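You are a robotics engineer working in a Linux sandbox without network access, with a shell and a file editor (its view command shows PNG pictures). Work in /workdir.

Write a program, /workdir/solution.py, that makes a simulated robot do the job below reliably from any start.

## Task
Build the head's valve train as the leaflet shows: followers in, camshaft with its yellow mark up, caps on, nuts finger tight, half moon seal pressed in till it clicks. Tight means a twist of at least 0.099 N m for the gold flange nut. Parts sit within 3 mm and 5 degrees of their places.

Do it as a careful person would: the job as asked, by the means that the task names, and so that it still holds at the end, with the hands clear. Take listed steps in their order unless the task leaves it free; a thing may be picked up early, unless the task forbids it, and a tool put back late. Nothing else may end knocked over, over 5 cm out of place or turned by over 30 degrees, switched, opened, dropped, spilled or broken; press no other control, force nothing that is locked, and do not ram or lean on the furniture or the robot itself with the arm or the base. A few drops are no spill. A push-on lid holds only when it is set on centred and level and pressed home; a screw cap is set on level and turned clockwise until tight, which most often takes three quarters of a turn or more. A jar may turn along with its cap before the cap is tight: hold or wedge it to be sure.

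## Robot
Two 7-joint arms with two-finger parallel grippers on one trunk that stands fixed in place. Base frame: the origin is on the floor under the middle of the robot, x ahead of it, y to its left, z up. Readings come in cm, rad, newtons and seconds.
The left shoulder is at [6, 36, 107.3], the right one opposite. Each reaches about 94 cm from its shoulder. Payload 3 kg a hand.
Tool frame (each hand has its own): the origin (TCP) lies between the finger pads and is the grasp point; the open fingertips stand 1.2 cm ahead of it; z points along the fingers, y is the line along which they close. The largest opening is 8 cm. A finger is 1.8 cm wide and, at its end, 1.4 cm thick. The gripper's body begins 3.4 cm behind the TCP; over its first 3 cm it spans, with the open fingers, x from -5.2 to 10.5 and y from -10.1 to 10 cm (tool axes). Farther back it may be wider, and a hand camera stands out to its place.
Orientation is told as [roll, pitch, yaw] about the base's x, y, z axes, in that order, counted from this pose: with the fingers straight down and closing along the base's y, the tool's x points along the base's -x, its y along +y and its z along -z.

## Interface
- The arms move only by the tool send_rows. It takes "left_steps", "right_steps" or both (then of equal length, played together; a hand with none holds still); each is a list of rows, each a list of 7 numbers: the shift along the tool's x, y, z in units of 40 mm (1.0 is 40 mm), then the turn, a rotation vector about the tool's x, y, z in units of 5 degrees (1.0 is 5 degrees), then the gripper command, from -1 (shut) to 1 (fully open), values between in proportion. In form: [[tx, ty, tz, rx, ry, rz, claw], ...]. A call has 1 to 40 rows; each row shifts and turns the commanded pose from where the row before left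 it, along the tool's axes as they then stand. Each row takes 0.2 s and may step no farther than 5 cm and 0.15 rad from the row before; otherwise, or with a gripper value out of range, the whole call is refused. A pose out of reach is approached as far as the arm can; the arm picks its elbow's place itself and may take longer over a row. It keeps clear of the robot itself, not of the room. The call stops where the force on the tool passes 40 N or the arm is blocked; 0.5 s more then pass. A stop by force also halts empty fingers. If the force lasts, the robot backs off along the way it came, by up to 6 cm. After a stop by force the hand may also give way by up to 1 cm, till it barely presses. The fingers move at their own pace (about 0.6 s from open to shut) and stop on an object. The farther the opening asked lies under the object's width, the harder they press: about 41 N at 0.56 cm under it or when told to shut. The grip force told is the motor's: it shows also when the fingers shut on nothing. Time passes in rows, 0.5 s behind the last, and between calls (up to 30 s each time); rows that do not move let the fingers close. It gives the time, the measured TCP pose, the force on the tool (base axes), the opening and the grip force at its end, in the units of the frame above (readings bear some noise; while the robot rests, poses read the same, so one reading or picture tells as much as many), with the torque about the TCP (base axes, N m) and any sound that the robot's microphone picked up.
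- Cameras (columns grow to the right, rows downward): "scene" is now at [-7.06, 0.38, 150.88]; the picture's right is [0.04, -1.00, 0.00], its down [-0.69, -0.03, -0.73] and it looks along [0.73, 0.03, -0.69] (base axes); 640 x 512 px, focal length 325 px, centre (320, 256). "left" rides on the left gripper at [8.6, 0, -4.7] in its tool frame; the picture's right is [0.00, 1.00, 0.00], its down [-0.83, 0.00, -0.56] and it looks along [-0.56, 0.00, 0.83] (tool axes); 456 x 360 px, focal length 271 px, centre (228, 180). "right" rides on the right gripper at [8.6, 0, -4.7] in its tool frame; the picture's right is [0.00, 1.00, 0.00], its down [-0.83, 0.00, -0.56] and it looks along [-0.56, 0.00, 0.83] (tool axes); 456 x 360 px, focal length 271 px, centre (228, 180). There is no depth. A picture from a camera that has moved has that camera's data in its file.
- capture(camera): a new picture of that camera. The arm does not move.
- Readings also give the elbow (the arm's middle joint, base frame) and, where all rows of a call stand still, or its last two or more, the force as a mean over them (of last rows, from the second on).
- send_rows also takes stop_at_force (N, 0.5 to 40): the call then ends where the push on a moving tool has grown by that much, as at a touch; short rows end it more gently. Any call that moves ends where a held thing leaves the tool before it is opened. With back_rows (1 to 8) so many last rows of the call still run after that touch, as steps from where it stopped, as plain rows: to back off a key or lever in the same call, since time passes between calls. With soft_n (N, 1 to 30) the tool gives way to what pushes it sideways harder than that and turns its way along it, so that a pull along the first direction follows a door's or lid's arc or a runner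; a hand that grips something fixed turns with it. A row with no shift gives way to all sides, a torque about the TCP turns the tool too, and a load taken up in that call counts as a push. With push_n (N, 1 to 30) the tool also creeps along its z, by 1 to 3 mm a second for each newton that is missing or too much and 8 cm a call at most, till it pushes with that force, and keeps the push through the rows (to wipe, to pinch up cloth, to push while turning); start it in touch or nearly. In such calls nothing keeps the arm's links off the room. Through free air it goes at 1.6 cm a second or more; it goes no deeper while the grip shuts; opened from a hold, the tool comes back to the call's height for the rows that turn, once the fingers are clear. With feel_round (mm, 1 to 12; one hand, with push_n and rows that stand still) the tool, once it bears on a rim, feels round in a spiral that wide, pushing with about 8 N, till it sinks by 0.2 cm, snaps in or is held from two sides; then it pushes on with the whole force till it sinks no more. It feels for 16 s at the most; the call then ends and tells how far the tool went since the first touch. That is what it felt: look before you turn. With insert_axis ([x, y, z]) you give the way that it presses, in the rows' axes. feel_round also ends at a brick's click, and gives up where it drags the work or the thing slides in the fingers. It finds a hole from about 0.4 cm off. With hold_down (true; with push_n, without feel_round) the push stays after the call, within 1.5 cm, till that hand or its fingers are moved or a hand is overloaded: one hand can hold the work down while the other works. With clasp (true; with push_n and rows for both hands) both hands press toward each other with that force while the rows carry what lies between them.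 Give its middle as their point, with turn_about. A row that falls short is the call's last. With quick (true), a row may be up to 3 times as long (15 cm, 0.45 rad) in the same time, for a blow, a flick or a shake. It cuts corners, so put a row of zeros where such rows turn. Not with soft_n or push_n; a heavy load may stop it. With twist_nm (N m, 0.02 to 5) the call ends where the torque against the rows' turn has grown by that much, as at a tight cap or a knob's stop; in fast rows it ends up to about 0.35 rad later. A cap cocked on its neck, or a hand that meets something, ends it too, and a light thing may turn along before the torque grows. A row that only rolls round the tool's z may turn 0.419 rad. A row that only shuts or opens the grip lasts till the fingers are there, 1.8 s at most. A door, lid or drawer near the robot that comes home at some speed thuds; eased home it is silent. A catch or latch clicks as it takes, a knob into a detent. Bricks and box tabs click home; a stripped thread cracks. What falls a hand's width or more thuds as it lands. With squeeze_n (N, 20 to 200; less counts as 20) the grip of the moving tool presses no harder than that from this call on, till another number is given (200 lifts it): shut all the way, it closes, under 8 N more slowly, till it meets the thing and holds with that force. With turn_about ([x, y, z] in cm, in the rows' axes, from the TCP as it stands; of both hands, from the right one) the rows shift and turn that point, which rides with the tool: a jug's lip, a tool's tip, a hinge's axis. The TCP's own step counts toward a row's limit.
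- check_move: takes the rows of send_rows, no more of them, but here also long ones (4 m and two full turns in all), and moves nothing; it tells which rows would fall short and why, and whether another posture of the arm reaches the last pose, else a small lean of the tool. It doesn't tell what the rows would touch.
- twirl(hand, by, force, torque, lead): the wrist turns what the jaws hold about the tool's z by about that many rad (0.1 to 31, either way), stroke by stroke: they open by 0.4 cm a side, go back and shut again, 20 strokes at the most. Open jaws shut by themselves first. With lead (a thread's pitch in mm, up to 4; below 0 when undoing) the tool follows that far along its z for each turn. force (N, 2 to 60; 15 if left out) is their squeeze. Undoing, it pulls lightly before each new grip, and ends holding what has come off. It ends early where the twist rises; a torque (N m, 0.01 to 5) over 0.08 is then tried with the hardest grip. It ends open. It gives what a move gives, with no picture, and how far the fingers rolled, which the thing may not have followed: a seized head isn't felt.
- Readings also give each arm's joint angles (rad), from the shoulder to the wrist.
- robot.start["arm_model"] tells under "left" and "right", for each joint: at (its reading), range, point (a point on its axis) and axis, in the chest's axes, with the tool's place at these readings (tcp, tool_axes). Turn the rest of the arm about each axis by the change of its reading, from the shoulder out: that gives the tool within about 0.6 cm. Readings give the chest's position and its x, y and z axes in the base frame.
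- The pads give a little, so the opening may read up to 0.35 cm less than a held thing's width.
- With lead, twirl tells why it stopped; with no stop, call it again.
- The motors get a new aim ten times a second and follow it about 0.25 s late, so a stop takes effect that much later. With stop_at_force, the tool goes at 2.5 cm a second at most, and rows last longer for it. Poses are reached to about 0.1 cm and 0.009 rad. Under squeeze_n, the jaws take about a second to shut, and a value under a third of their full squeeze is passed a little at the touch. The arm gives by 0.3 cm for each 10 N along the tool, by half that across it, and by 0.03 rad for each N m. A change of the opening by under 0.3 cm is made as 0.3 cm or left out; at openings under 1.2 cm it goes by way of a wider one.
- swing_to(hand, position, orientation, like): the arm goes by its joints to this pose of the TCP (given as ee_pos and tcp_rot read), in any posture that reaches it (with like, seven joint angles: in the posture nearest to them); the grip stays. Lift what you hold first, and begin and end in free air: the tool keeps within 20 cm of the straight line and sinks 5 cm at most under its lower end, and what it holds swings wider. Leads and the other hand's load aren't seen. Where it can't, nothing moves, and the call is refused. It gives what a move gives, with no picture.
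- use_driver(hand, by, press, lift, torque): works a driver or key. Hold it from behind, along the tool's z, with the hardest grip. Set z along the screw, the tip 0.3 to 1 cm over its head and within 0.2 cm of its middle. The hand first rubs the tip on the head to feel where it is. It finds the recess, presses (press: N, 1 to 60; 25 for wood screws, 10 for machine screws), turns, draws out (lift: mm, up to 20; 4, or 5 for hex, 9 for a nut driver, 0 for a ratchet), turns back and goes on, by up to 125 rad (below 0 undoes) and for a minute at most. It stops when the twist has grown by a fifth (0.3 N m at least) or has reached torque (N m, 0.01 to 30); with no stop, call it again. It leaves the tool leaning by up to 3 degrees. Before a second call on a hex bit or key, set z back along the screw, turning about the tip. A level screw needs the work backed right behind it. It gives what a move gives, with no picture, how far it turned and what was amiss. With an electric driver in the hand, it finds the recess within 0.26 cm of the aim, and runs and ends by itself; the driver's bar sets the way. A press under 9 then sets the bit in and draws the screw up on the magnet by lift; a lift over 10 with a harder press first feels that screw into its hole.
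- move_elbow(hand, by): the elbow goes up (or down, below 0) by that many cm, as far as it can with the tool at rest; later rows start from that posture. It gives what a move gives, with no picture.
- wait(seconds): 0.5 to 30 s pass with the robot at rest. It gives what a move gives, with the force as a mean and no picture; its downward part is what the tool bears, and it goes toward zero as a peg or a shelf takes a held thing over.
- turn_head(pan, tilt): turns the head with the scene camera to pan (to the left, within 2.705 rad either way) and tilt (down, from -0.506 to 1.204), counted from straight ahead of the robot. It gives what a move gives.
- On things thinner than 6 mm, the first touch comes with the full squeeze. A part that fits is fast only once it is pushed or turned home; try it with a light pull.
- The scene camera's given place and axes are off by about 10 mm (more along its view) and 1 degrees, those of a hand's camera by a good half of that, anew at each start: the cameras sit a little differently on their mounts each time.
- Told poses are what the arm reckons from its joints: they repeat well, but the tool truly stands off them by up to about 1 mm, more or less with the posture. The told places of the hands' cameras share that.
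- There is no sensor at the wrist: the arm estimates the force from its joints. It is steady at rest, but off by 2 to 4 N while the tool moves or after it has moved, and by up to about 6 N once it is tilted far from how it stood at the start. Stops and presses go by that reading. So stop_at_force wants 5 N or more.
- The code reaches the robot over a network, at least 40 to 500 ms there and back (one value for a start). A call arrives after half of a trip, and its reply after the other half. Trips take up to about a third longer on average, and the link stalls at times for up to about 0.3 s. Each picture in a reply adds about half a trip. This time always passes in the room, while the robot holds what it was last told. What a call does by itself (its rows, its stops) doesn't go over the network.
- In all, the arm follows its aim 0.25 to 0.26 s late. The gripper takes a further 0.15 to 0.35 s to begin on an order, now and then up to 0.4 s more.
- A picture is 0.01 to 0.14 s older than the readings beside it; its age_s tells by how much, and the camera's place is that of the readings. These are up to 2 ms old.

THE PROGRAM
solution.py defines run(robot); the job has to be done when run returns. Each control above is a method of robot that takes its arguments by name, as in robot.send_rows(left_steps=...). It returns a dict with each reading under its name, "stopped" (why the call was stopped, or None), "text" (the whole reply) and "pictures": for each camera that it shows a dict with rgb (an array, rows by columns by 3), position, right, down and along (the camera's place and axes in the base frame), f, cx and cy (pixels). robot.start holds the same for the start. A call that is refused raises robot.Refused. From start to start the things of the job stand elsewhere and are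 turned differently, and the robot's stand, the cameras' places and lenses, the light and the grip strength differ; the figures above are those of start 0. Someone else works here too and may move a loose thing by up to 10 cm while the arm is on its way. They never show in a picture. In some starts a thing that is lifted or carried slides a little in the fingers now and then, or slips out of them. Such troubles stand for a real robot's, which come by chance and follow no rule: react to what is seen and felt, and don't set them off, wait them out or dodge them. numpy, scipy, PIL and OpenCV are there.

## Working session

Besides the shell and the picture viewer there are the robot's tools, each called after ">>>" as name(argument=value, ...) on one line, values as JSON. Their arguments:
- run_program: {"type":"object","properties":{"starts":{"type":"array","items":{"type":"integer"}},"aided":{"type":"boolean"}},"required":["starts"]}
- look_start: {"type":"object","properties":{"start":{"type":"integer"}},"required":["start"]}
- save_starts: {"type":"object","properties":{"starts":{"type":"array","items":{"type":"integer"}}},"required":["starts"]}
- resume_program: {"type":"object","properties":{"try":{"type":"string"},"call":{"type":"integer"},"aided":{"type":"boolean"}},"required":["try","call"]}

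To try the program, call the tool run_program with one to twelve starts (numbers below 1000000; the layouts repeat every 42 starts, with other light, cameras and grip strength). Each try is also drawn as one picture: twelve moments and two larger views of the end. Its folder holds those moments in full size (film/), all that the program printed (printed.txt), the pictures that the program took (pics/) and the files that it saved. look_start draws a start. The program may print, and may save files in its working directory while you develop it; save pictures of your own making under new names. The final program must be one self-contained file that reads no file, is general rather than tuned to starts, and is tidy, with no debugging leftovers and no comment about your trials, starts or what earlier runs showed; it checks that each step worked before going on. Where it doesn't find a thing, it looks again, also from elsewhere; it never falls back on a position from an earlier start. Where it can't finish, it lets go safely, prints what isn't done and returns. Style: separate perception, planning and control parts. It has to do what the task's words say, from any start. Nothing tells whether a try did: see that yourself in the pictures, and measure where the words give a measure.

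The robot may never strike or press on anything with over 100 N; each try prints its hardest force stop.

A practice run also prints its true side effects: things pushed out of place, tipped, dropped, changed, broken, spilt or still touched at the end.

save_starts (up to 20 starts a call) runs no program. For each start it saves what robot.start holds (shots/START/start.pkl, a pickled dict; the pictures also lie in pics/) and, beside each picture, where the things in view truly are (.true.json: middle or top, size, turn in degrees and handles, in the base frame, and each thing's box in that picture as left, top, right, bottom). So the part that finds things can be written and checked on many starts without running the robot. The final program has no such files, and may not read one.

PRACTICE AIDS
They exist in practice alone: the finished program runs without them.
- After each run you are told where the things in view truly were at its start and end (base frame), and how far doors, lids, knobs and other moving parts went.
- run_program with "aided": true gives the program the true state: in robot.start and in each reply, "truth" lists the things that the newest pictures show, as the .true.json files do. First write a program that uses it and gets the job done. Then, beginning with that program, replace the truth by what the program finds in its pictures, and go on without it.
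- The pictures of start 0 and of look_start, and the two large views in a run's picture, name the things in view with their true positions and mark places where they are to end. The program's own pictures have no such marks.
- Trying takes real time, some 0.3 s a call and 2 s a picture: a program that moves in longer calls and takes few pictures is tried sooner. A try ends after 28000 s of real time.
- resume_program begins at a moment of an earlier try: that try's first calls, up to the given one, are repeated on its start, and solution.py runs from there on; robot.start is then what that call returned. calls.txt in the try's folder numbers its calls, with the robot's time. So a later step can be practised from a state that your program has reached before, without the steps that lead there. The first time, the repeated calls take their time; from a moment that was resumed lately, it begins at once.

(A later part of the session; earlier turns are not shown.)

```bash
cd /workdir; cat dev/src/g_job.py | sed -n 360,700p
```

```text
        self.arms = self.bench.arms
        self.part = None
        self.done = []

    def prepare(self):
        bench = self.bench
        bench.find_head()
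        for arm in sorted(self.arms, key=lambda arm: arm.parked):
            bench.calibrate(arm)
        for kind in (FOLLOWER, CAMSHAFT, NUT, CAP):
            bench.search(kind)
        for point, distance in (((0, -7, FLOOR_Z), 22), ((0, 7, FLOOR_Z), 22), ((-17, 17, BENCH_Z), 27)):
            with suppress(Trouble):
                bench.survey(point, distance)

    def plan(self, parts, goal):
        """The small part that gets to the goal most easily, and its next leg."""
        bench, kind = self.bench, parts[0].kind
        upright = [part for part in parts if part.upright]
        options = [(part, plan_direct(self.arms, bench.relief(part), part, goal)) for part in upright]
        if upright and not any(leg and leg.cost < 4 for _, leg in options):
            spots = bench.spots(kind)
            options += [(part, plan_relay(self.arms, bench.relief(part), part, goal, spots)) for part in upright]
        if not any(leg for _, leg in options):
            spots = bench.spots(kind, rough=True)
            options = [(part, plan_rescue(self.arms, bench.relief(part), part, spots)) for part in parts]
        options = [(part, leg) for part, leg in options if leg]
        if not options:
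            self.part = parts[0]
            raise Lost(f"no way to bring the {kind.name} to its place")
        return min(options, key=lambda option: option[1].cost + (0 if option[1].last else 1))

    def grasp(self, part, leg):
        """Closes the fingers on a part; returns its pose in the tool's frame."""
        arm = leg.arm
        arm.opening = leg.grip.opening
        near = leg.take @ shift(z=-2.8) if part.kind is CAMSHAFT else shift(z=1.4) @ leg.take
        self.bench.bring(arm, shift(z=2.1) @ near)
        arm.go(near)
        if arm.touch(leg.take, 9, 0.4) and arm.pose[2, 3] > leg.take[2, 3] + (1.0 if leg.topples else 0.2):
            arm.shunned.append(leg.take)
            arm.go(near)
            arm.rise(2)
            raise Lost(f"something is in the way at the {part.kind.name}")
        arm.close(FITS[part.kind].squeeze)
        if not leg.grasps(arm.gap):
            arm.shunned.append(leg.take)
            self.let_go(arm, part)
            raise Lost(f"the fingers did not get the {part.kind.name} properly")
        off = (inverse(leg.take) @ arm.pose)[:3, 3]
        return shift(-off[0], 0, -off[2]) @ inverse(leg.grip.pose)

    def let_go(self, arm, part):
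        arm.open_to(arm.gap + OPEN_TO_LEAVE + 0.1)
        if part.kind is CAMSHAFT:
            arm.go(arm.aim @ shift(z=-2), 1.0)
        arm.rise(4.5)

    def carry(self, hold, place, above):
        """Brings a held part over a place; returns the tool's pose for leaving it there."""
        arm = hold.arm
        if hold.part.kind is CAMSHAFT:
            self.bench.bring(arm, within_reach(arm, shift(z=above + 6) @ place @ inverse(hold.pose)), hold)
            hold.check()
            arm.go(within_reach(arm, shift(z=above + 5.5) @ place @ inverse(hold.pose)))
            arm.touch(shift(z=above + 0.5) @ place @ inverse(hold.pose), 12, 0.5)
        else:
            self.bench.bring(arm, shift(z=above) @ place @ inverse(hold.pose), hold)
        slid = hold.check()
        leave = place @ inverse(hold.pose)
        if slid and np.isinf(strain(arm, self.bench.relief(hold.part), shift(z=0.8) @ leave[None], arm.gap, REACH + 1)[0]):
            raise Trouble(f"the {hold.part.kind.name} has turned too far in the fingers")
        arm.go(shift(z=above - 0.4) @ leave)
        return leave

    def set_down(self, hold, place):
        """Lowers a held part onto whatever is under this place, and lets go."""
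        arm = hold.arm
        leave = self.carry(hold, place, 2.2)
        if not arm.touch(shift(z=-2) @ leave, 6):
            raise Trouble(f"nothing bears the {hold.part.kind.name} there")
        hold.part.pose = arm.pose @ hold.pose
        if hold.part.kind is FOLLOWER and hold.part.upright and arm.pose[2, 3] > leave[2, 3] + 0.2:
            arm.feel_in(3)
            hold.part.pose = arm.pose @ hold.pose
        self.let_go(arm, hold.part)

    def insert(self, hold, place):
        """Lowers a held part into its seat, feeling for the way in if it meets a rim, and lets go."""
        arm, part = hold.arm, hold.part
        fit, relief = FITS[part.kind], self.bench.relief(part)
        for width_mm in (3, 4, 5):
            leave = self.carry(hold, place, fit.meets - fit.let_go + 1.0)
            lower = np.array([shift(z=-depth) @ leave for depth in np.arange(0, fit.let_go - fit.rests + 0.26, 0.05)])
            roomy = np.isfinite(strain(arm, relief, lower, arm.gap + OPEN_TO_LEAVE, REACH + 0.4))
            arm.touch(lower[max(0, np.cumprod(roomy).sum() - 1)], 12 if part.kind is CAMSHAFT else 6)
            seated, inside = leave[2, 3] - fit.let_go, fit.inside
            if arm.pose[2, 3] - seated > inside:
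                rim = min(arm.pose[2, 3] - seated, fit.meets + 0.3)
                inside = max(inside, rim - (fit.meets - fit.inside) - 0.1)
                if arm.feel_in(width_mm) and part.kind is NUT:
                    inside = max(inside, fit.meets)
            if arm.pose[2, 3] - seated < inside:
                part.pose = shift(z=fit.rests - fit.let_go) @ place
                self.let_go(arm, part)
                return
        raise Trouble(f"the {part.kind.name} does not go in")

    def put_back(self, hold, take):
        """Frees the hand of a part that cannot be left where it was meant to go, in the pose in which it took it."""
        for _ in range(2):
            try:
                place = take @ hold.pose
                return self.set_down(hold, shift(*hold.part.centre - hold.part.at(place).centre) @ place)
            except Lost:
                raise
            except Trouble as trouble:
                print(trouble)
        hold.arm.touch(shift(z=BENCH_Z - hold.arm.aim[2, 3]) @ hold.arm.aim, 6, 0.5)
        self.let_go(hold.arm, hold.part)
        raise Dropped(f"the {hold.part.kind.name} was set down on the way")

    def move(self, part, leg):
        """Takes a part along one leg; if it cannot be left at the end, it is put back."""
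        held = self.grasp(part, leg)
        self.bench.taken.append(part.at(part.pose))
        part.cradled = False
        hold = Hold(leg.arm, part, held)
        try:
            leg.arm.go(shift(z=1.6) @ leg.arm.aim, 0.6)
            (self.insert if leg.last else self.set_down)(hold, leg.leave @ inverse(leg.grip.pose))
        except Lost:
            raise
        except Trouble:
            leg.arm.shunned.append(leg.leave)
            self.put_back(hold, leg.take)
            raise

    def feel_seat(self, part):
        """Presses lightly on a part that was let go, and feels whether it has gone down into its seat."""
        top = apply(part.pose, [0, 0, part.shape.height])
        arm, flush = plan_press(self.arms, self.bench.relief(part), [top], range(0, 360, 30))
        above = FITS[part.kind].inside + 0.5
        arm.close(20)
        self.bench.bring(arm, shift(z=above + 0.5) @ flush)
        height = arm.press(flush, (above, -0.7), 7)
        if height < -0.4:
            raise Lost(f"the {part.kind.name} is not in its seat")
        if height > 0.25:
            part.pose, part.seat = shift(z=height) @ part.pose, None
            raise Trouble(f"the {part.kind.name} has not gone down into its seat")

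    def roll_back(self, camshaft, roll):
        """Takes back some of the camshaft's roll where it lies, by its sprocket."""
        leg = plan_roll(self.arms, self.bench.relief(camshaft), camshaft, roll)
        if leg is None:
            raise Trouble("no arm can roll the camshaft")
        self.grasp(camshaft, leg)
        try:
            leg.arm.follow(about_axis(camshaft.pose, leg.take, leg.leave))
        finally:
            self.let_go(leg.arm, camshaft)

    def true_up(self, camshaft):
        """Rolls the camshaft in its bearings till its mark is up; if it is too far round, it has to come out again."""
        camshaft.pose = np.eye(4)
        for _ in range(6):
            view = self.bench.overlook(np.array([0, SPROCKET_Y + 3, 0]), 17)
            seen = align(camshaft, [view], loose_freedoms(0.3, 0.3, 0.5))
            if agreement(seen, view) < 0.6 * LIKENESS[CAMSHAFT] or np.linalg.norm(seen.pose[:3, 3]) > 0.35:
                raise Lost("the camshaft does not lie in its bearings")
            roll = self.bench.roll(seen.pose, view)
            if abs(roll) < 2:
                return
            if abs(roll) > 2 * MOST_ROLL and not camshaft.fitted:
                camshaft.seat = None
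                break
            self.roll_back(camshaft, roll)
        raise Trouble("the camshaft's mark is not up")

    def run_down(self, nut):
        """Grips a nut on its stud by its flats, and winds it down till it is tight."""
        strokes = plan_strokes(self.arms, self.bench.relief(nut), nut.seat[:3, 3], LOWEST_TIPS)
        arm, yaw = strokes.arm, strokes.first - (strokes.first - yaw_of(nut.pose)) % 60
        tool = nut_tool(nut.seat[:3, 3], tips_at(nut), yaw, strokes.pitch)
        arm.opening = NUT_OPENING
        self.bench.bring(arm, shift(z=2) @ tool)
        try:
            arm.go(shift(z=1) @ tool)
            if arm.touch(tool, 9):
                raise Trouble("the fingers do not get round the nut")
            arm.close(FITS[NUT].squeeze)
            if not 1.1 < arm.gap < 1.34:
                raise (Lost if arm.gap < 1.0 else Trouble)("the fingers did not get the nut by its flats")
            self.wind(nut, strokes, yaw)
        finally:
            arm.open_to(NUT_OPENING)
            arm.rise(3)
        if nut.over_seat > 0.26:
            raise Trouble("the nut jams before it is down")

    def wind(self, nut, strokes, yaw):
        """Turns a gripped nut clockwise, stroke by stroke, till the fingers slip over its corners twice running."""
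        def turning(start, end, tips):
            count = int(np.ceil(abs(end - start) / (7.5 if strokes.pitch else 20) - 1e-6))
            return [nut_tool(nut.seat[:3, 3], tips, yaw, strokes.pitch) for yaw in np.linspace(start, end, count + 1)]

        arm, last = strokes.arm, strokes.first - strokes.sweep
        flats, slips, back = arm.gap, 0, []
        while slips < 2:
            if nut.over_seat < -0.45:
                raise Trouble("the nut turns and turns without getting tight")
            pressed = tips_at(nut) - (0.12 if nut.over_seat > 0.51 else 0.03)
            halfway, gaps = max(last, yaw - 30), []
            for steps in (back + turning(yaw, halfway, pressed), turning(halfway, last, pressed)[1:] + turning(last, last, pressed)):
                if arm.play(steps) or arm.gap < 1.0 or arm.off_aim():
                    raise Trouble("the fingers lost the nut")
                gaps.append(arm.gap)
            slips = slips + 1 if max(gaps) > flats + 0.06 else 0
            if not slips:
                nut.pose = nut.pose @ shift(z=NUT_LEAD * (last - yaw) / 360) @ spin(z=last - yaw)
            yaw = strokes.first
            back = [NUT_OPENING] + turning(last, yaw, pressed)[1:] + turning(yaw, yaw, tips_at(nut)) * 2 + [0.0]

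    def press_home(self, seal):
        """Presses the seal with the shut fingertips, harder each time, till it clicks."""
        for force, step in ((30, 0.1), (40, 0.2), (40, 0.35), (40, 0.5), (40, 0.5)):
            arm, flush = plan_press(self.arms, self.bench.relief(), [(0, NOTCH_Y + 0.7, 0)], (0, 180))
            arm.close(20)
            self.bench.bring(arm, shift(z=2.5) @ flush)
            if arm.press(flush, (1.5, -4.5), force, step) < -0.7:
                raise Lost("the seal is not in its notch")
            if any(each.heard_click for each in self.arms):
                arm.rise(4)
                return
        raise Stuck("the seal does not click")

    def candidates(self, kind):
        """The loose parts that may be taken next: first any that has fallen over or lies in the head."""
        bench = self.bench
        for look in (lambda: bench.search(kind), lambda: bench.recover(kind, np.zeros(3)), None):
            parts = [part for part in bench.loose(kind) if part.seat is None]
            if parts:
                return [part for part in parts if part.in_head or not part.upright] or parts
            if look:
                bench.patience = 5
                look()
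        raise Stuck(f"no {kind.name} is to be seen")

    def fetch(self, kind, seat):
        """Takes the handiest part of a kind one leg nearer to a seat."""
        bench, goal = self.bench, shift(z=FITS[kind].let_go) @ seat
        self.part, leg = self.plan(self.candidates(kind), goal)
        if not leg.topples:
            bench.measure(self.part, leg)
            _, leg = self.plan([self.part], goal)
        self.move(self.part, leg)
        if leg.last:
            self.part.seat = seat
        elif leg.topples:
            bench.parts.remove(self.part)
            bench.recover(kind, self.part.centre, [self.part.centre])

    def fetch_camshaft(self, kind, seat):
        """Lays the camshaft in its bearings if its mark is about up; if not, it goes on its rest and is rolled there."""
        bench = self.bench
        self.part = camshaft = self.candidates(kind)[0]
        for _ in range(10):
            roll = bench.measure_camshaft(camshaft)
            if abs(roll) < MOST_ROLL or not bench.on_rest(camshaft):
                break
            self.roll_back(camshaft, roll)
        relief = bench.relief(camshaft)
        if abs(roll) < MOST_ROLL and (leg := plan_direct(self.arms, relief, camshaft, seat)):
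            self.move(camshaft, leg)
            camshaft.seat = seat
        elif bench.rest is not None and (leg := plan_to_rest(self.arms, relief, camshaft, bench.rest)):
            self.move(camshaft, leg)
        else:
            raise Stuck("no way to bring the camshaft to its place")

    def fit(self, kind, seat):
        """Gets some part of a kind into a seat for good, whatever happens to it on the way."""
        bench = self.bench
        fetch = self.fetch_camshaft if kind is CAMSHAFT else self.fetch
        settle = {CAMSHAFT: self.true_up, NUT: self.run_down, SEAL: self.press_home}.get(kind, self.feel_seat)
        bench.patience = 1
        for arm in self.arms:
            arm.heard_click = False
        for _ in range(self.TRIES):
            try:
                self.part = next((part for part in bench.parts if part.seat is seat), None)
                if self.part is None:
                    fetch(kind, seat)
                else:
                    settle(self.part)
                    self.part.fitted = True
                    return
            except Lost as trouble:
                print(trouble)
                bench.parts.remove(self.part)
                if not isinstance(trouble, Dropped):
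                    bench.mistaken.append(self.part)
                bench.recover(kind, bench.working_arm.pose[:3, 3], [self.part.centre])
            except Trouble as trouble:
                print(trouble)
        raise Stuck(f"gave up on a {kind.name}")

    def build(self):
        self.prepare()
        for kind, fit in FITS.items():
            for seat in fit.seats:
                self.fit(kind, seat)
                self.done.append(kind)
            if kind is CAP:
                self.fit(CAMSHAFT, FITS[CAMSHAFT].seats[0])

    def withdraw(self):
        for arm in self.arms:
            with suppress(Trouble):
                self.bench.park(arm)


def run(robot):
    job = Job(robot)
    try:
        job.build()
    except (Stuck, Trouble) as trouble:
        print("stopped:", trouble)
    job.withdraw()
    for kind, fit in FITS.items():
        if job.done.count(kind) < len(fit.seats):
            print(f"not done: {len(fit.seats) - job.done.count(kind)} x {kind.name}")
```

```bash
cd /workdir; cat dev/src/d_finding.py
```

```text
def peaks(scores, apart, floor, count):
    """Row and column of the highest local maxima."""
    highest = cv2.dilate(scores, np.ones((2 * apart + 1,) * 2, np.uint8))
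    cells = np.argwhere((scores >= highest) & (scores > floor))
    return cells[np.argsort(-scores[tuple(cells.T)])[:count]]


def bolt_holes_near(view, centre, radius):
    """Points of a level plane that look like one of the head's bolt holes, the best first."""
    scale = 10
    colours, points, shown = view.plan(centre, radius, scale)
    distance = np.hypot(*np.mgrid[-8:9, -8:9]) / scale
    template = np.clip((distance - BOLT_HOLE_RADIUS) * 6 + 0.5, 0, 1).astype(np.float32)
    scores = np.pad(cv2.matchTemplate(np.log(colours.mean(2) + 10), template, cv2.TM_CCOEFF_NORMED), 8) * shown
    return points[tuple(peaks(scores, 8, 0.65, 40).T)]


def find_head(view):
    """A first pose of the head from the pattern of its bolt holes, or None."""
    best, most = None, 6
    pattern = BOLT_HOLES[:, 0] + 1j * BOLT_HOLES[:, 1]
    for depth in (24, 27, 30, 33, 37):
        below = view.eye - [0, 0, depth]
        spots = (bolt_holes_near(view, below, 0.9 * depth) - below) @ [1, 1j, 0]
        for (a, b), row in itertools.product(itertools.permutations(spots, 2), range(4)):
            factor = (b - a) / (pattern[row + 4] - pattern[row])
            if not 0.85 < abs(factor) < 1.15 or factor.real < 0:
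                continue
            gaps = np.abs((a + factor * (pattern - pattern[row]))[:, None] - spots)
            met = gaps.min(1) < 0.9
            if met.sum() > most:
                factor, middle = np.polyfit(pattern[met], spots[gaps.argmin(1)[met]], 1)
                place = view.eye + np.array([middle.real, middle.imag, -depth]) / abs(factor)
                best = shift(*place) @ spin(z=np.angle(factor, deg=True)) @ shift(z=-BOLT_HOLES[0, 2])
                most = met.sum()
    return best


def bolt_hole_pixel(view, near, doubt):
    """The pixel of the middle of the bolt hole near a point, or None if no round hole shows there."""
    grey = view.rgb.mean(2)
    outward = np.c_[arc(1, count=32), np.zeros(32)]
    circle = np.c_[outward[:, :2], np.ones(32)]
    radii = np.linspace(0.2, 0.8, 25)
    for centre in bolt_holes_near(view, near, doubt + 1)[:3]:
        for _ in range(4):
            spokes = sample(grey, view.project(centre + radii[:, None] * outward[:, None]))
            rise = np.maximum(np.diff(np.sqrt(spokes + 5)), 0) ** 2
            rim = rise @ (radii[1:] + radii[:-1]) / 2 / (rise.sum(1) + 1e-6)
            fit = np.linalg.lstsq(circle, rim, rcond=None)[0]
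            centre = centre + [fit[0], fit[1], 0]
        dark = spokes[:, -1].min() > 1.3 * spokes[:, 0].mean()
        if dark and np.std(rim - circle @ fit) < 0.045 and abs(fit[2] - BOLT_HOLE_RADIUS) < 0.09:
            return view.project(centre)
    return None


class Calibration:
    """Fits the head's pose and the camera's place on the hand to the bolt holes in several views."""

    PRIOR = np.array([5, 5, 5, 10, 0.7, 0.7, 0.7, 0.7, 0.7, 0.7])
    WOBBLE = np.array([0.03, 0.03, 0.03, 0.06, 0.06, 0.06])

    def __init__(self):
        self.head, self.mount = np.eye(4), CAMERA_MOUNT
        self.middle, self.prior = np.zeros(10), self.PRIOR.copy()
        self.sightings = []
        self.misfit = np.inf

    def add(self, view):
        view.mount = self.mount
        doubt = 3.0 if len(self.sightings) < 3 else 1.0
        pixels = [bolt_hole_pixel(view, hole, doubt) for hole in apply(self.head, BOLT_HOLES)]
        seen = [k for k, pixel in enumerate(pixels) if pixel is not None]
        if len(seen) >= 3:
            self.sightings.append((view, BOLT_HOLES[seen], np.array([pixels[k] for k in seen])))
            self.solve()

    def fix_height(self, height):
        """Takes in the head's height as a touch has told it."""
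        self.middle[2], self.prior[2] = height, 0.02
        self.solve()

    @staticmethod
    def poses(values):
        return shift(*values[:3]) @ spin(z=values[3]), CAMERA_MOUNT @ shift(*values[4:7]) @ spin(*values[7:10])

    def misses(self, values):
        head, mount = self.poses(values)
        return np.concatenate([
            (view.project(apply(head, holes), mount @ shift(*wobble[:3]) @ spin(*wobble[3:])) - pixels).ravel()
            for (view, holes, pixels), wobble in zip(self.sightings, values[10:].reshape(-1, 6))])

    def solve(self):
        spread = np.r_[self.prior, np.tile(self.WOBBLE, len(self.sightings))]
        middle = np.r_[self.middle, np.zeros(6 * len(self.sightings))]
        fit = least_squares(lambda v: np.r_[self.misses(v) / 0.2, (v - middle) / spread], middle, loss="soft_l1")
        self.head, self.mount = self.poses(fit.x)
        self.misfit = np.median(np.abs(self.misses(fit.x)))


def loose_freedoms(sideways, height, turn):
    return np.eye(6)[[0, 1, 2, 5]] * np.array([sideways, sideways, height, turn])[:, None]


def sighted_freedoms(part, view, sideways, height):
    """The doubt about a resting part that was seen in one picture: most along the line of sight."""
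    freedoms = loose_freedoms(sideways, height, 1.5 if part.kind is CAMSHAFT else 10)
    sight = view.eye - part.centre
    freedoms[2, :3] = sight * height / sight[2]
    return freedoms[:3] if part.kind is FOLLOWER and abs(part.pose[2, 2]) > 0.99 else freedoms


def leeway(part):
    """The angle through which a part is tried out: the longer it is, the less."""
    return min(16, 70 / part.shape.radius)


def tilt_freedoms(part):
    return np.diag([0.25, 0.25, 0.35, leeway(part), leeway(part), leeway(part) / 3])


def held_freedoms(tool, sink, turn):
    """The doubt about a held part: it may sink between the pads and turn between them."""
    across, none = tool[:3, 1], np.zeros(3)
    return np.array([[0, 0, sink, 0, 0, 0], np.r_[0.15 * across, none], np.r_[none, turn * across]])


def wooden(colours):
    red, green, blue = np.moveaxis(colours + 4, -1, 0)
    return (red > 1.3 * blue) & (green > 0.6 * red) & (green < 0.92 * red) & (blue > 0.4 * green)


def golden(colours):
    red, green, blue = np.moveaxis(colours + 4, -1, 0)
    return (blue < 0.62 * green) & (green > 0.68 * red - 4) & (green < 1.05 * red)


def colour_fit(part, view):
    """From 0 to 1, how well the picture has the part's colours where the part would be."""
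    def colours(points):
        return view.colours(apply(part.pose, points))

    if part.cradled:
        ends = wooden(colours([[x, 0, -0.84] for x in (-2.05, 2.05)]))
        others = wooden(colours([[0, 0, 0], [0, -1.8, -1.75], [0, 1.8, -1.75], [-3.5, 0, -1.75], [3.5, 0, -1.75]]))
        return ends.any() and not others.any()
    if part.kind is CAMSHAFT:
        return 0.7 if mark_angle(part.pose, view) is None else 1.0
    inner = colours(part.shape.centre + 0.7 * (visible_rows(part, view)[:, 0] - part.shape.centre))
    if part.kind is FOLLOWER and part.upright:
        inner = colours(np.c_[arc(0.8), np.full(24, 2.6)])
    if part.kind is NUT:
        return golden(inner).mean() > 0.6
    usual = np.median(inner, 0)
    grey = usual.max() < 1.35 * usual.min() + 5
    return grey and (part.kind is not SEAL or usual.mean() < np.percentile(view.rgb, 85))


def likely_places(model, colours, scale):
    """Where in a picture from above the colours allow for such a part."""
    if model.kind is NUT:
        return cv2.blur(golden(colours).astype(np.float32), (scale, scale)) > 0.3
    if model.cradled:
        _, labels, stats, _ = cv2.connectedComponentsWithStats(wooden(colours).astype(np.uint8))
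        small = (stats[:, 2:4].max(1) < 7 * scale) & (stats[:, 4] > 0.3 * scale ** 2)
        return cv2.distanceTransform((~small[labels]).astype(np.uint8), cv2.DIST_L2, 3) < 2.2 * scale
    return True


def likeness(part, views):
    """How well some pictures show a part as it is thought to lie, from 0 to 1."""
    return np.mean([agreement(part, view) * colour_fit(part, view) for view in views])


def match_maps(model, yaws, view, centre, radius, scale):
    """For each yaw, how well a picture bears out a part that rests at each point round a centre."""
    part, size = model.resting(*centre), model.shape.radius
    level = np.percentile(apply(part.pose, visible_rows(part, view)[:, 0])[:, 2], 70)
    colours, _, shown = view.plan(np.r_[centre[:2], level], radius + size, scale)
    field = edge_field(colours) * shown
    half = int(size * scale * 1.3) + 3
    scores = np.zeros((len(yaws), *field.shape), np.float32)
    for score, yaw in zip(scores, yaws):
        part = model.resting(*centre, yaw)
        rows = visible_rows(part, view)
        spots, ahead, darker = (
            on_level(apply(part.pose, rows[:, 0] + 0.01 * step), view.eye, level) - (centre[0] + 1j * centre[1])
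            for step in (0, rows[:, 1], rows[:, 3]))
        normals = 1j * (ahead - spots) / np.abs(ahead - spots)
        bright = -normals * np.sign(((darker - spots) * normals.conj()).real) * rows[:, 3].any(1)
        cells = np.clip(np.round(np.c_[spots.imag, spots.real] * scale).astype(int) + half, 0, 2 * half)
        weights = 1 / np.sum((normals[:, None] * normals.conj()).real ** 8, 1)
        score += correlate(field ** 2, cells, weights * normals ** 2, half) + correlate(field, cells, weights * bright, half)
        score /= weights @ (1 + np.abs(bright))
    scores *= likely_places(model, colours, scale)
    return scores


def spot_parts(model, views, centre, radius, count, rises=None):
    """Where, round a point of a level surface, pictures show a part in the model's posture.

    With rises, the part may rest that much higher; the search is then finer, and its finds may lie close together.
    """
    scale = 4 if model.kind is CAMSHAFT else 9 if rises is None else 15
    rises, apart = ([0], scale) if rises is None else (rises, 2)
    span = model.kind.symmetry if abs(model.pose[2, 2]) > 0.99 else 360
    yaws = np.arange(0, span, min(15, np.degrees(0.24 / min(model.shape.radius, 7.5))))
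    half = round(radius * scale)
    scores = np.zeros((len(rises), len(yaws), 2 * half + 1, 2 * half + 1), np.float32)
    for view in views:
        maps = match_maps(model, yaws, view, centre, radius, scale)
        sight = model.resting(*centre).centre - view.eye
        inner = slice(maps.shape[1] // 2 - half, maps.shape[1] // 2 + half + 1)
        for score, rise in zip(scores, rises):
            score += np.roll(maps, np.round(rise * scale * sight[:2] / sight[2]).astype(int), (2, 1))[:, inner, inner]
    steps = np.arange(-half, half + 1) / scale
    best = scores.max((0, 1)) * (np.hypot(*np.meshgrid(steps, steps)) < radius) / len(views)
    found = []
    for row, column in peaks(best, apart, 0.05, count):
        rise, yaw = np.unravel_index(scores[:, :, row, column].argmax(), scores.shape[:2])
        found.append(model.resting(*centre + [steps[column], steps[row], rises[rise]], yaws[yaw]))
    return found


def clearest(parts, views):
    return sorted(parts, key=lambda part: -likeness(part, views))


def sight_parts(kind, view, level, count):
    """The upright parts that one picture seems to show on a level surface, the clearest first."""
    sight = view.sights(view.middle - [0, view.focal * sin(8)])
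    centre = view.eye + sight * (level - view.eye[2]) / sight[2]
    models = [Part(kind, np.eye(4), cradled) for cradled in {False, kind is SEAL}]
    found = [part for model in models for part in spot_parts(model, [view], centre, 18, count)]
    return clearest([align(part, [view], sighted_freedoms(part, view, 0.3, 0.7)) for part in found], [view])


def identify(kind, views, point, possible):
    """The part, in any possible posture, that best explains some pictures of a place from all round; or None."""
    models = [Part(kind, spin(x=tilt)) for tilt in kind.tilts] + [Part(kind, np.eye(4), True)] * (kind is SEAL)
    found = []
    for model in models:
        in_head = point[2] - (model.centre[2] - model.foot) + np.array([-1.6, 0, 1.6])
        levels, rise = (in_head, 0.75) if point[2] > FLOOR_Z - 3 else (BENCH_Z + np.array([0.3, 1.2]), 0.45)
        guesses = [part for level in levels for part in spot_parts(
            model, views, np.r_[point[:2], level], 3.8, 36, np.arange(-rise, rise + 0.1, 0.15))]
        guesses = clearest(filter(possible, guesses), views)[:3]
        found += [align(part, views, loose_freedoms(0.2, 0.2, 0.4 * leeway(part))) for part in guesses]
    found = clearest(filter(possible, found), views)[:4]
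    tilted = [align(part, views, tilt_freedoms(part)) for part in found]
    return max(filter(possible, found + tilted), key=lambda part: likeness(part, views) / (1.1 if part in tilted else 1), default=None)


def changes(before, after, known, size):
    """Pixels round which a picture differs from an earlier one from nearly the same pose, the plainest first.

    Where known parts are or were, a change counts for less. The size is that of the change sought, in pixels.
    """
    pixels = np.stack(np.meshgrid(*map(np.arange, after.rgb.shape[1::-1])), -1).astype(float)
    points = after.eye + 22 * after.sights(pixels)
    old, new = (np.log(cv2.GaussianBlur(rgb, (0, 0), 1.2) + 15) for rgb in (before.colours(points), after.rgb))
    new -= cv2.GaussianBlur(np.clip(new - old, -0.3, 0.3), (0, 0), 40)
    patch = np.ones((4, 4), np.uint8)
    excess = np.maximum(new - cv2.dilate(old, patch), cv2.erode(old, patch) - new).max(2)
    weights = (before.shows(points) & after.shows(points)).astype(np.float32)
    expected = np.zeros_like(weights)
    for part in known:
        for prism in part.shape.prisms:
            corners = np.clip(after.project(apply(part.pose, prism.corners)), -2000, 2000)
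            cv2.fillConvexPoly(expected, cv2.convexHull(corners.astype(np.int32)), 1)
    weights *= 1 - 0.8 * cv2.dilate(expected, np.ones((9, 9), np.uint8))
    scores = cv2.GaussianBlur(weights * np.clip(excess / 0.12 - 0.3, 0, 1), (0, 0), size / 2)
    return peaks(scores, round(size), 0.14, 3)[:, ::-1].astype(float)


def on_level(points, eye, level):
    """Where the lines from the eye through points meet a level plane, as x + iy."""
    return (eye + (points - eye) * ((level - eye[2]) / (points[:, 2:] - eye[2]))) @ [1, 1j, 0]


def correlate(field, cells, values, half):
    kernel = np.zeros((2 * half + 1,) * 2, complex)
    np.add.at(kernel, tuple(cells.T), values)
    return sum(cv2.filter2D(part(field).astype(np.float32), -1, part(kernel).astype(np.float32))
               for part in (np.real, np.imag))


def mark_angle(pose, view):
    """By how much a camshaft is rolled about its y away from this pose, or None if its mark does not show."""
    angles = np.arange(-180.0, 180.0, 0.5)
    ring = np.c_[MARK_RADIUS * sin(angles), np.full(len(angles), SPROCKET_Y), MARK_RADIUS * cos(angles)]
    facing = (ring * [1, 0, 1]) @ apply(inverse(pose), view.eye) > 0
    colours = view.colours(apply(pose, ring))
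    yellow = golden(colours) & (colours[:, 1] > 50) & facing & view.shows(apply(pose, ring))
    spread = np.mean(np.exp(1j * np.radians(angles[yellow]))) if yellow.sum() > 8 else 0
    return np.angle(spread, deg=True) if abs(spread) > 0.98 else None


def bare_spots(views, relief):
    """Rows of x, y, level and the room round it for the bare bench that the pictures show round the head."""
    scale = 4
    plans = [view.plan(np.array([0, 0, BENCH_Z]), 40, scale) for view in views]
    points = plans[0][1]
    by_head = (np.abs(points[..., 0]) < 20) & (np.abs(points[..., 1] - 7) < 22)
    bare = np.zeros(points.shape[:2], bool)
    for view, (colours, _, shown) in zip(views, plans):
        tones = np.log(cv2.GaussianBlur(colours, (0, 0), 1) + 8)
        slope = np.hypot(cv2.Sobel(tones, -1, 1, 0), cv2.Sobel(tones, -1, 0, 1)).max(2) / 8 * scale
        smooth = shown & (slope < 0.3) & (points[..., 0] < 12) & ~wooden(colours)
        smooth[smooth] = ~relief.hides(points[smooth], view.eye)
        if np.sum(smooth & by_head) > 30 * scale ** 2:
            change = tones - np.median(tones[smooth & by_head], 0)
            bare |= smooth & (np.ptp(change, axis=2) < 0.1) & (np.abs(change.mean(2) + 0.1) < 0.6)
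    room = cv2.distanceTransform(bare.astype(np.uint8), cv2.DIST_L2, 5) / scale
    return np.c_[points[room > 1.5], room[room > 1.5]]
```

```bash
cd /workdir; cat dev/lib.py; cat dev/debug.py; cat dev/x_ident.py; cat dev/ed.py; cat dev/story.py
```

```text
import sys,glob,pickle,json,os
_src=''.join(open(f).read() for f in sorted(glob.glob('/workdir/dev/src/*.py')))
exec(compile(_src,'/workdir/dev/all.py','exec'))
open('/workdir/dev/all.py','w').write(_src)
np.set_printoptions(precision=3,suppress=True,linewidth=170)
def save(n,im): cv2.imwrite(f"/workdir/view/{n}.png",np.clip(np.ascontiguousarray(im[...,::-1]),0,255).astype(np.uint8) if im.ndim==3 else im)
def camview(p):
    T=np.eye(4); T[:3,:3]=Rotation.from_matrix(np.stack([p['right'],p['down'],p['along']],1)).as_matrix(); T[:3,3]=p['position']
    return View(p,T,np.eye(4),99)
def overlay(shape,pose,view,size=340,g=.7,text='',draw=True,pad=1.25):
    rows=shape.seen_from(apply(inverse(pose),view.eye)); uv=view.project(apply(pose,rows[:,0]))
    c=(uv.min(0)+uv.max(0))/2; h=min(240,(uv.max(0)-uv.min(0)).max()/2*pad+4); k=size/2/h
    M=np.array([[k,0,size/2-k*c[0]],[0,k,size/2-k*c[1]]])
    im=cv2.warpAffine(view.rgb,M,(size,size),flags=cv2.INTER_CUBIC); im=(255*(np.clip(im,0,255)/255)**g).astype(np.uint8)
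    if draw:
        for u in uv*k+M[:,2]: cv2.circle(im,(int(round(u[0])),int(round(u[1]))),1 if size>250 else 0,(255,0,0),-1)
    cv2.putText(im,text,(3,14),0,.45,(0,255,0),1); return im
def grid(ims,cols,n='a'):
    ims=list(ims)
    while len(ims)%cols: ims.append(0*ims[0])
    save(n,np.vstack([np.hstack(ims[i:i+cols]) for i in range(0,len(ims),cols)]))
def load(run):
    import glob as _g
    d=sorted(_g.glob(f'/workdir/runs/{run:03d}_*'))[0] if isinstance(run,int) else '/workdir/runs/'+run
    L=pickle.load(open(d+'/log.pkl','rb')); L['dir']=d
    class _V:
        def __init__(s): s.c={}
        def __len__(s): return len(L['views'])
        def __getitem__(s,i):
            if i not in s.c:
                r=dict(L['views'][i])
                if 'rgb' not in r: r['rgb']=cv2.imread(f'{d}/v{i}.png')[...,::-1]
                v=View(r,r['tool'],r['mount'],r['gap']); v.rec=r; v.number=i; s.c[i]=v
            return s.c[i]
    L['V']=_V()
    return L
KINDS={k.name:k for k in (FOLLOWER,CAMSHAFT,CAP,NUT,SEAL)}
def tri(*obs):
    A=np.zeros((3,3)); b=np.zeros(3); rays=[]
    for v,u,w in obs:
        d=(v.tool@v.mount)[:3,:3]@np.r_[(np.array([u,w])-v.middle)/v.focal,1]; d/=np.linalg.norm(d); P=np.eye(3)-np.outer(d,d); A+=P; b+=P@v.eye; rays.append((P,v.eye))
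    x=np.linalg.solve(A,b); return x.round(2),[round(float(np.linalg.norm(P@(x-e))),2) for P,e in rays]
def restore(run,snap):
    L=load(run); S=L['snaps'][snap]; s=int(run.split('start')[1])%42
    class R: start=pickle.load(open(f'/workdir/shots/{s}/start.pkl','rb'))
    job=Job(R()); b=job.bench; un=lambda l:[Part(KINDS[n],p,cradled=c,fitted=f,seat=None if not k or k[0] is None else FITS[KINDS[n]].seats[k[0]]) for n,p,c,f,*k in l]
    b.parts,b.taken,b.rest=un(S['parts']),un(S['taken']),S['rest']; b.surveys=[(job.arms[L['V'][i].rec['side']=='right'],L['V'][i]) for i in S['surveys'] if i is not None]
    for a,d in zip(job.arms,S['arms']): a.__dict__.update(d)
    return job,L
def _t(T):
    e=Rotation.from_matrix((T@FINGERS_DOWN)[:3,:3]).as_euler("ZYX",degrees=True); return f"({T[0,3]:.1f} {T[1,3]:.1f} {T[2,3]:.1f}|{e[0]:.0f} {e[1]:.0f} {e[2]:.0f})"
def spotmap(V,relief):
    s=bare_spots(V,relief); im=np.zeros((361,361,3))
    for v in V:
        c,p,sh=v.plan(np.array([0,0,BENCH_Z]),45,4); im[sh]=c[sh]
    im=255*(im/255)**.7
    k=np.round((s[:,:2]+45)*4).astype(int); im[k[:,1],k[:,0]]=im[k[:,1],k[:,0]]*.5+[0,120,0]; return im


# ---- DEV WRAPPER (not part of the final file) ----
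import pickle as _pk, time as _tm, traceback as _tb
np.set_printoptions(precision=2, suppress=True, linewidth=200)
_LOG = []
_STATE = {"job": None, "ctx": []}
def _now():
    j = _STATE["job"]
    return j.arms[0].readings.get("time", 0) if j else 0
def _say(*a):
    _print(f"[{_now():7.1f}]", "  " * len(_STATE["ctx"]), *a, flush=True, file=_FILE)
_print, _FILE = print, open("log.txt", "w")
def print(*a):
    _say("PRINT", *a); _print(f"[{_now():.0f}]", *[str(x)[:700] for x in a])
def _p(T):
    e = Rotation.from_matrix(T[:3, :3]).as_euler("ZYX", degrees=True)
    return f"({T[0,3]:.2f} {T[1,3]:.2f} {T[2,3]:.2f} | {e[0]:.1f} {e[1]:.1f} {e[2]:.1f})"
def _t(T):
    return _p(T @ FINGERS_DOWN)
def _fmt(a):
    if isinstance(a, Part): return f"{a.kind.name}{_p(a.pose)}"
    if isinstance(a, Kind): return a.name
    if isinstance(a, Arm): return a.side
    if isinstance(a, Leg): return f"Leg[{a.arm.side} take{_t(a.take)} leave{_t(a.leave)} last={a.last} w={a.grip.width} cost={a.cost:.2f}]"
    if isinstance(a, Hold): return "hold" + _p(a.pose)
    if isinstance(a, str): return a[:20].replace("\n", " ")
    if isinstance(a, View): return f"view{getattr(a,'number','?')}"
    if isinstance(a, np.ndarray) and a.shape == (4, 4): return _p(a)
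    if isinstance(a, (list, tuple)): return "[" + ", ".join(_fmt(x) for x in a) + "]"
    if isinstance(a, (float, np.floating)): return f"{a:.3f}"
    return str(a)[:120]
def _trace(cls, name, args=True, result=True):
    f = getattr(cls, name)
    def g(self, *a, **k):
        _say(">", name, " ".join(_fmt(x) for x in a) if args and name not in ("plan", "grasp", "seen") else "") if name not in ("plan", "seen") else None
        _STATE["ctx"].append(name); c = _tm.process_time()
        try:
            r = f(self, *a, **k)
        finally:
            _STATE["ctx"].pop()
        if result and r is not None: _say("<", name, _fmt(r), f"cpu {_tm.process_time()-c:.1f}")
        return r
    setattr(cls, name, g)
_TRUE = {"cam follower": "follower", "new camshaft": "camshaft", "cam cap": "cap", "gold flange nut": "nut", "half moon seal": "seal"}
def _look(self):
    reply = self.robot.capture(camera=self.side)
    pic = reply["pictures"][self.side]
    v = View(pic, self.pose, self.mount, self.gap); v.number = len(_LOG); v.truth = reply.get("truth")
    j = _STATE["job"]
    cv2.imwrite(f"v{len(_LOG)}.png", np.ascontiguousarray(pic["rgb"][..., ::-1]))
    _LOG.append(dict(f=pic["f"], cx=pic["cx"], cy=pic["cy"], tool=self.pose, mount=self.mount, origin=self.origin,
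                     side=self.side, truth=reply.get("truth"), ctx=list(_STATE["ctx"]), time=_now(), gap=self.gap,
                     parts=[(p.kind.name, p.pose.copy(), p.fitted) for p in j.bench.parts], rest=j.bench.rest))
    near = ""
    if v.truth:
        tcp = (self.origin @ self.pose)[:3, 3]
        ts = [t for t in v.truth if t["name"] in _TRUE]
        if ts:
            t = min(ts, key=lambda t: np.linalg.norm(t["centre"] - tcp))
            if np.linalg.norm(t["centre"] - tcp) < 12:
                near = f"true {_TRUE[t['name']]} head {apply(inverse(self.origin), t['centre'])} tool {apply(inverse(self.origin @ self.pose), t['centre'])} yaw {t.get('yaw')} tilt {t.get('tilt')}"
    _say(f"look {v.number} {self.side} {_t(self.pose)}", near, "q", np.round(self.readings[self.side + "_joint angles"], 1) if not near else "")
    return v
Arm.look = _look
def _link5(self):
    m = self.robot.start["arm_model"][self.side]; J = [dict(point=p, axis=a, at=t) for p, a, t in zip(m["point"], m["axis"], m["at"])]
    q = self.readings[self.side + "_joint angles"]; T = np.eye(4)
    for j, a in list(zip(J, q))[:5]:
        p = np.array(j["point"], float); T = T @ shift(*p) @ spin(*np.degrees(a - j["at"]) * np.array(j["axis"])) @ shift(*-p)
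    w = apply(T, J[5]["point"]); ax = T[:3, :3] @ np.array(J[5]["axis"]) * np.sign(J[5]["axis"][1]) * -self.sign
    C = inverse(self.origin) @ shift(*self.readings["chest position"])
    return apply(C, w), C[:3, :3] @ ax
def _rack(self):
    w, ax = _link5(self)
    pts = apply(inverse(RACK_POSE), [w + k * ax for k in (0, 4, 8)])
    d = np.linalg.norm(np.maximum(np.c_[-1 - pts[:, 0], -1 - pts[:, 1], pts[:, 2] - 16.5], 0), axis=1).min() - 5.5
    if d < 3 and not np.allclose(self.origin, np.eye(4)): _say("RACK", self.side, f"{d:.1f}", "wrist", w, "model", wrist_at(self, self.pose), "left", ax)
_play = Arm.play
def _play2(self, steps, **o):
    _STATE["calls"] = _STATE.get("calls", 0) + (len(steps) + 39) // 40
    try:
        r = _play(self, steps, **o)
    finally:
        R = self.readings; s = self.side
        snd = [l for l in R.get("text", "").split("\n") if any(w in l.lower() for w in ("sound", "hear", "click", "snap", "thud", "crack", "microphone"))]
        _rack(self)
        q = R[s + "_joint angles"]; odd = bool(self.contorted)
        if odd != _STATE.get("odd" + s, False): _STATE["odd" + s] = odd; _say("POSTURE", s, "odd" if odd else "fine", q, _t(self.pose))
        if not R["stopped"] and "push_n" not in o and self.off_aim(): _say("OFF AIM", _t(self.aim), _t(self.pose), R[s + "_joint angles"], R[s + "_ft_force"])
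        if o or R["stopped"] or snd or VERBOSE or _STATE["ctx"][-1:] == ["run_down"]:
            _say(f"#{_STATE['calls'] + len(_LOG)}", s, len(steps), {k: v for k, v in o.items() if k != "insert_axis"}, _t(self.pose), "gap", self.gap, "F", R[s + "_ft_force"], *(["T", R[s + "_ft_torque"]] if _STATE["ctx"][-1:] == ["run_down"] else []), "|", (R["stopped"] or "").replace("the force on the tool changed by as much as was asked", "TOUCH").replace("stopped in ", "")[:150], snd or "")
    return r
Arm.play = _play2
VERBOSE = False
_swing = Arm.swing_home
def _swing2(self):
    q = self.readings[self.side + "_joint angles"]; _STATE["calls"] = _STATE.get("calls", 0) + 1
    _swing(self); _say("SWING", self.side, q, "->", self.readings[self.side + "_joint angles"], self.readings["stopped"])
Arm.swing_home = _swing2
for _c, _ns in [(Bench, "find_head calibrate survey search measure measure_camshaft recover inspect newcomers roll"), (Hold, "seen"), (Arm, "press"), (Job, "plan grasp set_down insert feel_seat true_up roll_back move run_down press_home fit put_back")]:
    for _n in _ns.split():
        if hasattr(_c, _n): _trace(_c, _n)
_likeness = likeness
def likeness(part, views):
    r = _likeness(part, views)
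    if (r > 0.7 * LIKENESS[part.kind] or _STATE["ctx"][-1:] in (["measure"], ["measure_camshaft"])) and not _STATE.get("quiet"):
        _say("likeness", _fmt(part), _fmt(views), f"{r:.2f}")
    return r
_clearest = clearest
def clearest(parts, views):
    _STATE["quiet"] = True
    try: return _clearest(parts, views)
    finally: _STATE["quiet"] = False
_mark = mark_angle
def mark_angle(pose, view):
    r = _mark(pose, view)
    if _STATE["ctx"][-1:] == ["true_up"]: _say("mark", _p(pose), r)
    return r
_solve = Calibration.solve
def _solve2(self):
    _solve(self); _say("calib", len(self.sightings), [len(s[1]) for s in self.sightings], "head", _p(self.head), "mount", _p(inverse(CAMERA_MOUNT) @ self.mount), f"misfit {self.misfit:.3f}")
Calibration.solve = _solve2
_SNAPS = []
_fit = Job.fit
def _pack(p): return (p.kind.name, p.pose.copy(), p.cradled, p.fitted, None if p.seat is None else [s is p.seat for s in FITS[p.kind].seats].index(True))
def _fit2(self, kind, seat):
    b = self.bench; call = _STATE.get("calls", 0) + len(_LOG)
    _SNAPS.append(dict(call=call, kind=kind.name, done=[k.name for k in self.done], parts=[_pack(p) for p in b.parts], taken=[_pack(p) for p in b.taken], rest=b.rest,
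                       surveys=[getattr(v, "number", None) for _, v in b.surveys], arms=[dict(origin=a.origin, mount=a.mount, aim=a.aim, opening=a.opening, parked=a.parked) for a in self.arms]))
    _say("SNAP", len(_SNAPS) - 1, "call", call)
    return _fit(self, kind, seat)
Job.fit = _fit2
_init = Job.__init__
def _init2(self, robot):
    _init(self, robot); _STATE["job"] = self
Job.__init__ = _init2
_run = run
def run(robot):
    try:
        _run(robot)
    except Exception:
        print(_tb.format_exc())
    finally:
        j = _STATE["job"]
        _pk.dump(dict(snaps=_SNAPS, views=_LOG, origins=[a.origin for a in j.arms], mounts=[a.mount for a in j.arms],
                      parts=[(p.kind.name, p.pose, p.fitted) for p in j.bench.parts], rest=j.bench.rest), open("log.pkl", "wb"))
        _say("END cpu", _tm.process_time())

_identify = identify
def identify(kind, views, point, possible):
    r = _identify(kind, views, point, possible)
    org = [_LOG[v.number]["origin"] for v in views]
    true = {tuple(np.round(apply(inverse(o), t["centre"]), 0)): (apply(inverse(o), t["centre"]), t.get("tilt")) for v, o in zip(views, org) for t in v.truth or [] if _TRUE.get(t["name"]) == kind.name}
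    near = [f"{c} tilt {t}" for c, t in true.values() if np.linalg.norm((c - point)[:2]) < 4]
    _say("IDENT", kind.name, point, [v.number for v in views], "->", None if r is None else f"{r.centre} tilt {np.degrees(np.arccos(np.clip(r.pose[2,2],-1,1))):.0f}", "TRUE", near[:3])
    return r
_recover = Bench.recover
def _recover2(self, kind, near, first=()):
    _STATE["recovers"] = _STATE.get("recovers", 0) + 1
    if _tm.process_time() > CPU_CAP: raise Stuck("DEV: cpu")
    _say("DROP", kind.name, "near", near)
    n = len(self.parts); _recover(self, kind, near, first)
    if len(self.parts) == n:
        _STATE["fails"] = _STATE.get("fails", 0) + 1
        if _STATE["fails"] > FAILS: raise Stuck("DEV: not recovered")
Bench.recover = _recover2
_plan = Job.plan
def _plan2(self, parts, goal):
    try: return _plan(self, parts, goal)
    except Lost:
        _say("NOWAY", _fmt(parts)); _STATE["noway"] = _STATE.get("noway", 0) + 1
        if _STATE["noway"] > NOWAYS: _STATE["noway"] = 0; raise Stuck("DEV: no way")
        raise
Job.plan = _plan2
CPU_CAP, FAILS, NOWAYS = 900, 1, 3
import re
def sub(f,a,b):
    import glob
    p=glob.glob('/workdir/dev/src/'+f+'*')[0]; s=open(p).read(); assert s.count(a)==1,(f,s.count(a),a); open(p,'w').write(s.replace(a,b))
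def redef(f,name,new,indent=0):
    """replace def/class `name` (at given indent) by new text"""
    import glob
    p=glob.glob('/workdir/dev/src/'+f+'*')[0]; L=open(p).read().split('\n'); pad=' '*indent
    idx=[i for i,l in enumerate(L) if re.match(pad+r'(def|class) '+name+r'\b',l)]; assert len(idx)==1,(name,idx)
    i=idx[0]; j=i+1
    while j<len(L) and (not L[j].strip() or L[j].startswith(pad+' ')): j+=1
    while not L[j-1].strip(): j-=1
    while L[i-1].startswith(pad+'@'): i-=1
    if new: L[i:j]=new.strip('\n').split('\n')
    else:
        while j<len(L) and not L[j].strip(): j+=1
        del L[i:j]
    open(p,'w').write('\n'.join(L))
exec(open('/workdir/dev/drops.py').read())
run=sys.argv[1]; a,b=[float(x) for x in (sys.argv[2:4] or [0,1e9])]
D=iter(idents(run)); T=open(f'/workdir/runs/{run}/log.txt').read().split('\n'); false=[]
r1=lambda x: ' '.join('%.1f'%v for v in x)
for l in T:
    m=re.match(r'\[ *([\d.]+)\]',l)
    if not m: continue
    t=float(m[1]); d=next(D) if 'IDENT' in l else None
    if not a<=t<=b: continue
    out=None
    if d:
        tilt=re.search(r'\] tilt (\d+) TRUE',l)
        if d['c'] is None and d['score']<.8: false.append('%.0f,%.0f:%.2f'%(*d['pt'][:2],d['score']))
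        else: out=f"ID v{d['vs'][0]} at {r1(d['pt'][:2])} got {d['got'] is not None and r1(d['got'])} t{tilt and tilt[1]} true {d['c'] is not None and r1(d['c'])} t{d['tilt']} = {d['score']}"
    elif 'DROP' in l or 'PRINT' in l and 'forced' not in l or ('< plan' in l and ('-v' in sys.argv or float(re.search(r'cost=([\d.]+)',l)[1])>5.5)):
        out=re.sub(r' +',' ',l[9:]).replace('follower','F'); out=re.sub(r'(\.\d)\d',r'\1',out); out=re.sub(r' cpu.*','',out)
    if out:
        if false: print('     false',' '.join(false)); false=[]
        print('%.0f'%t,out[:200])
if false: print('     false',' '.join(false))
```

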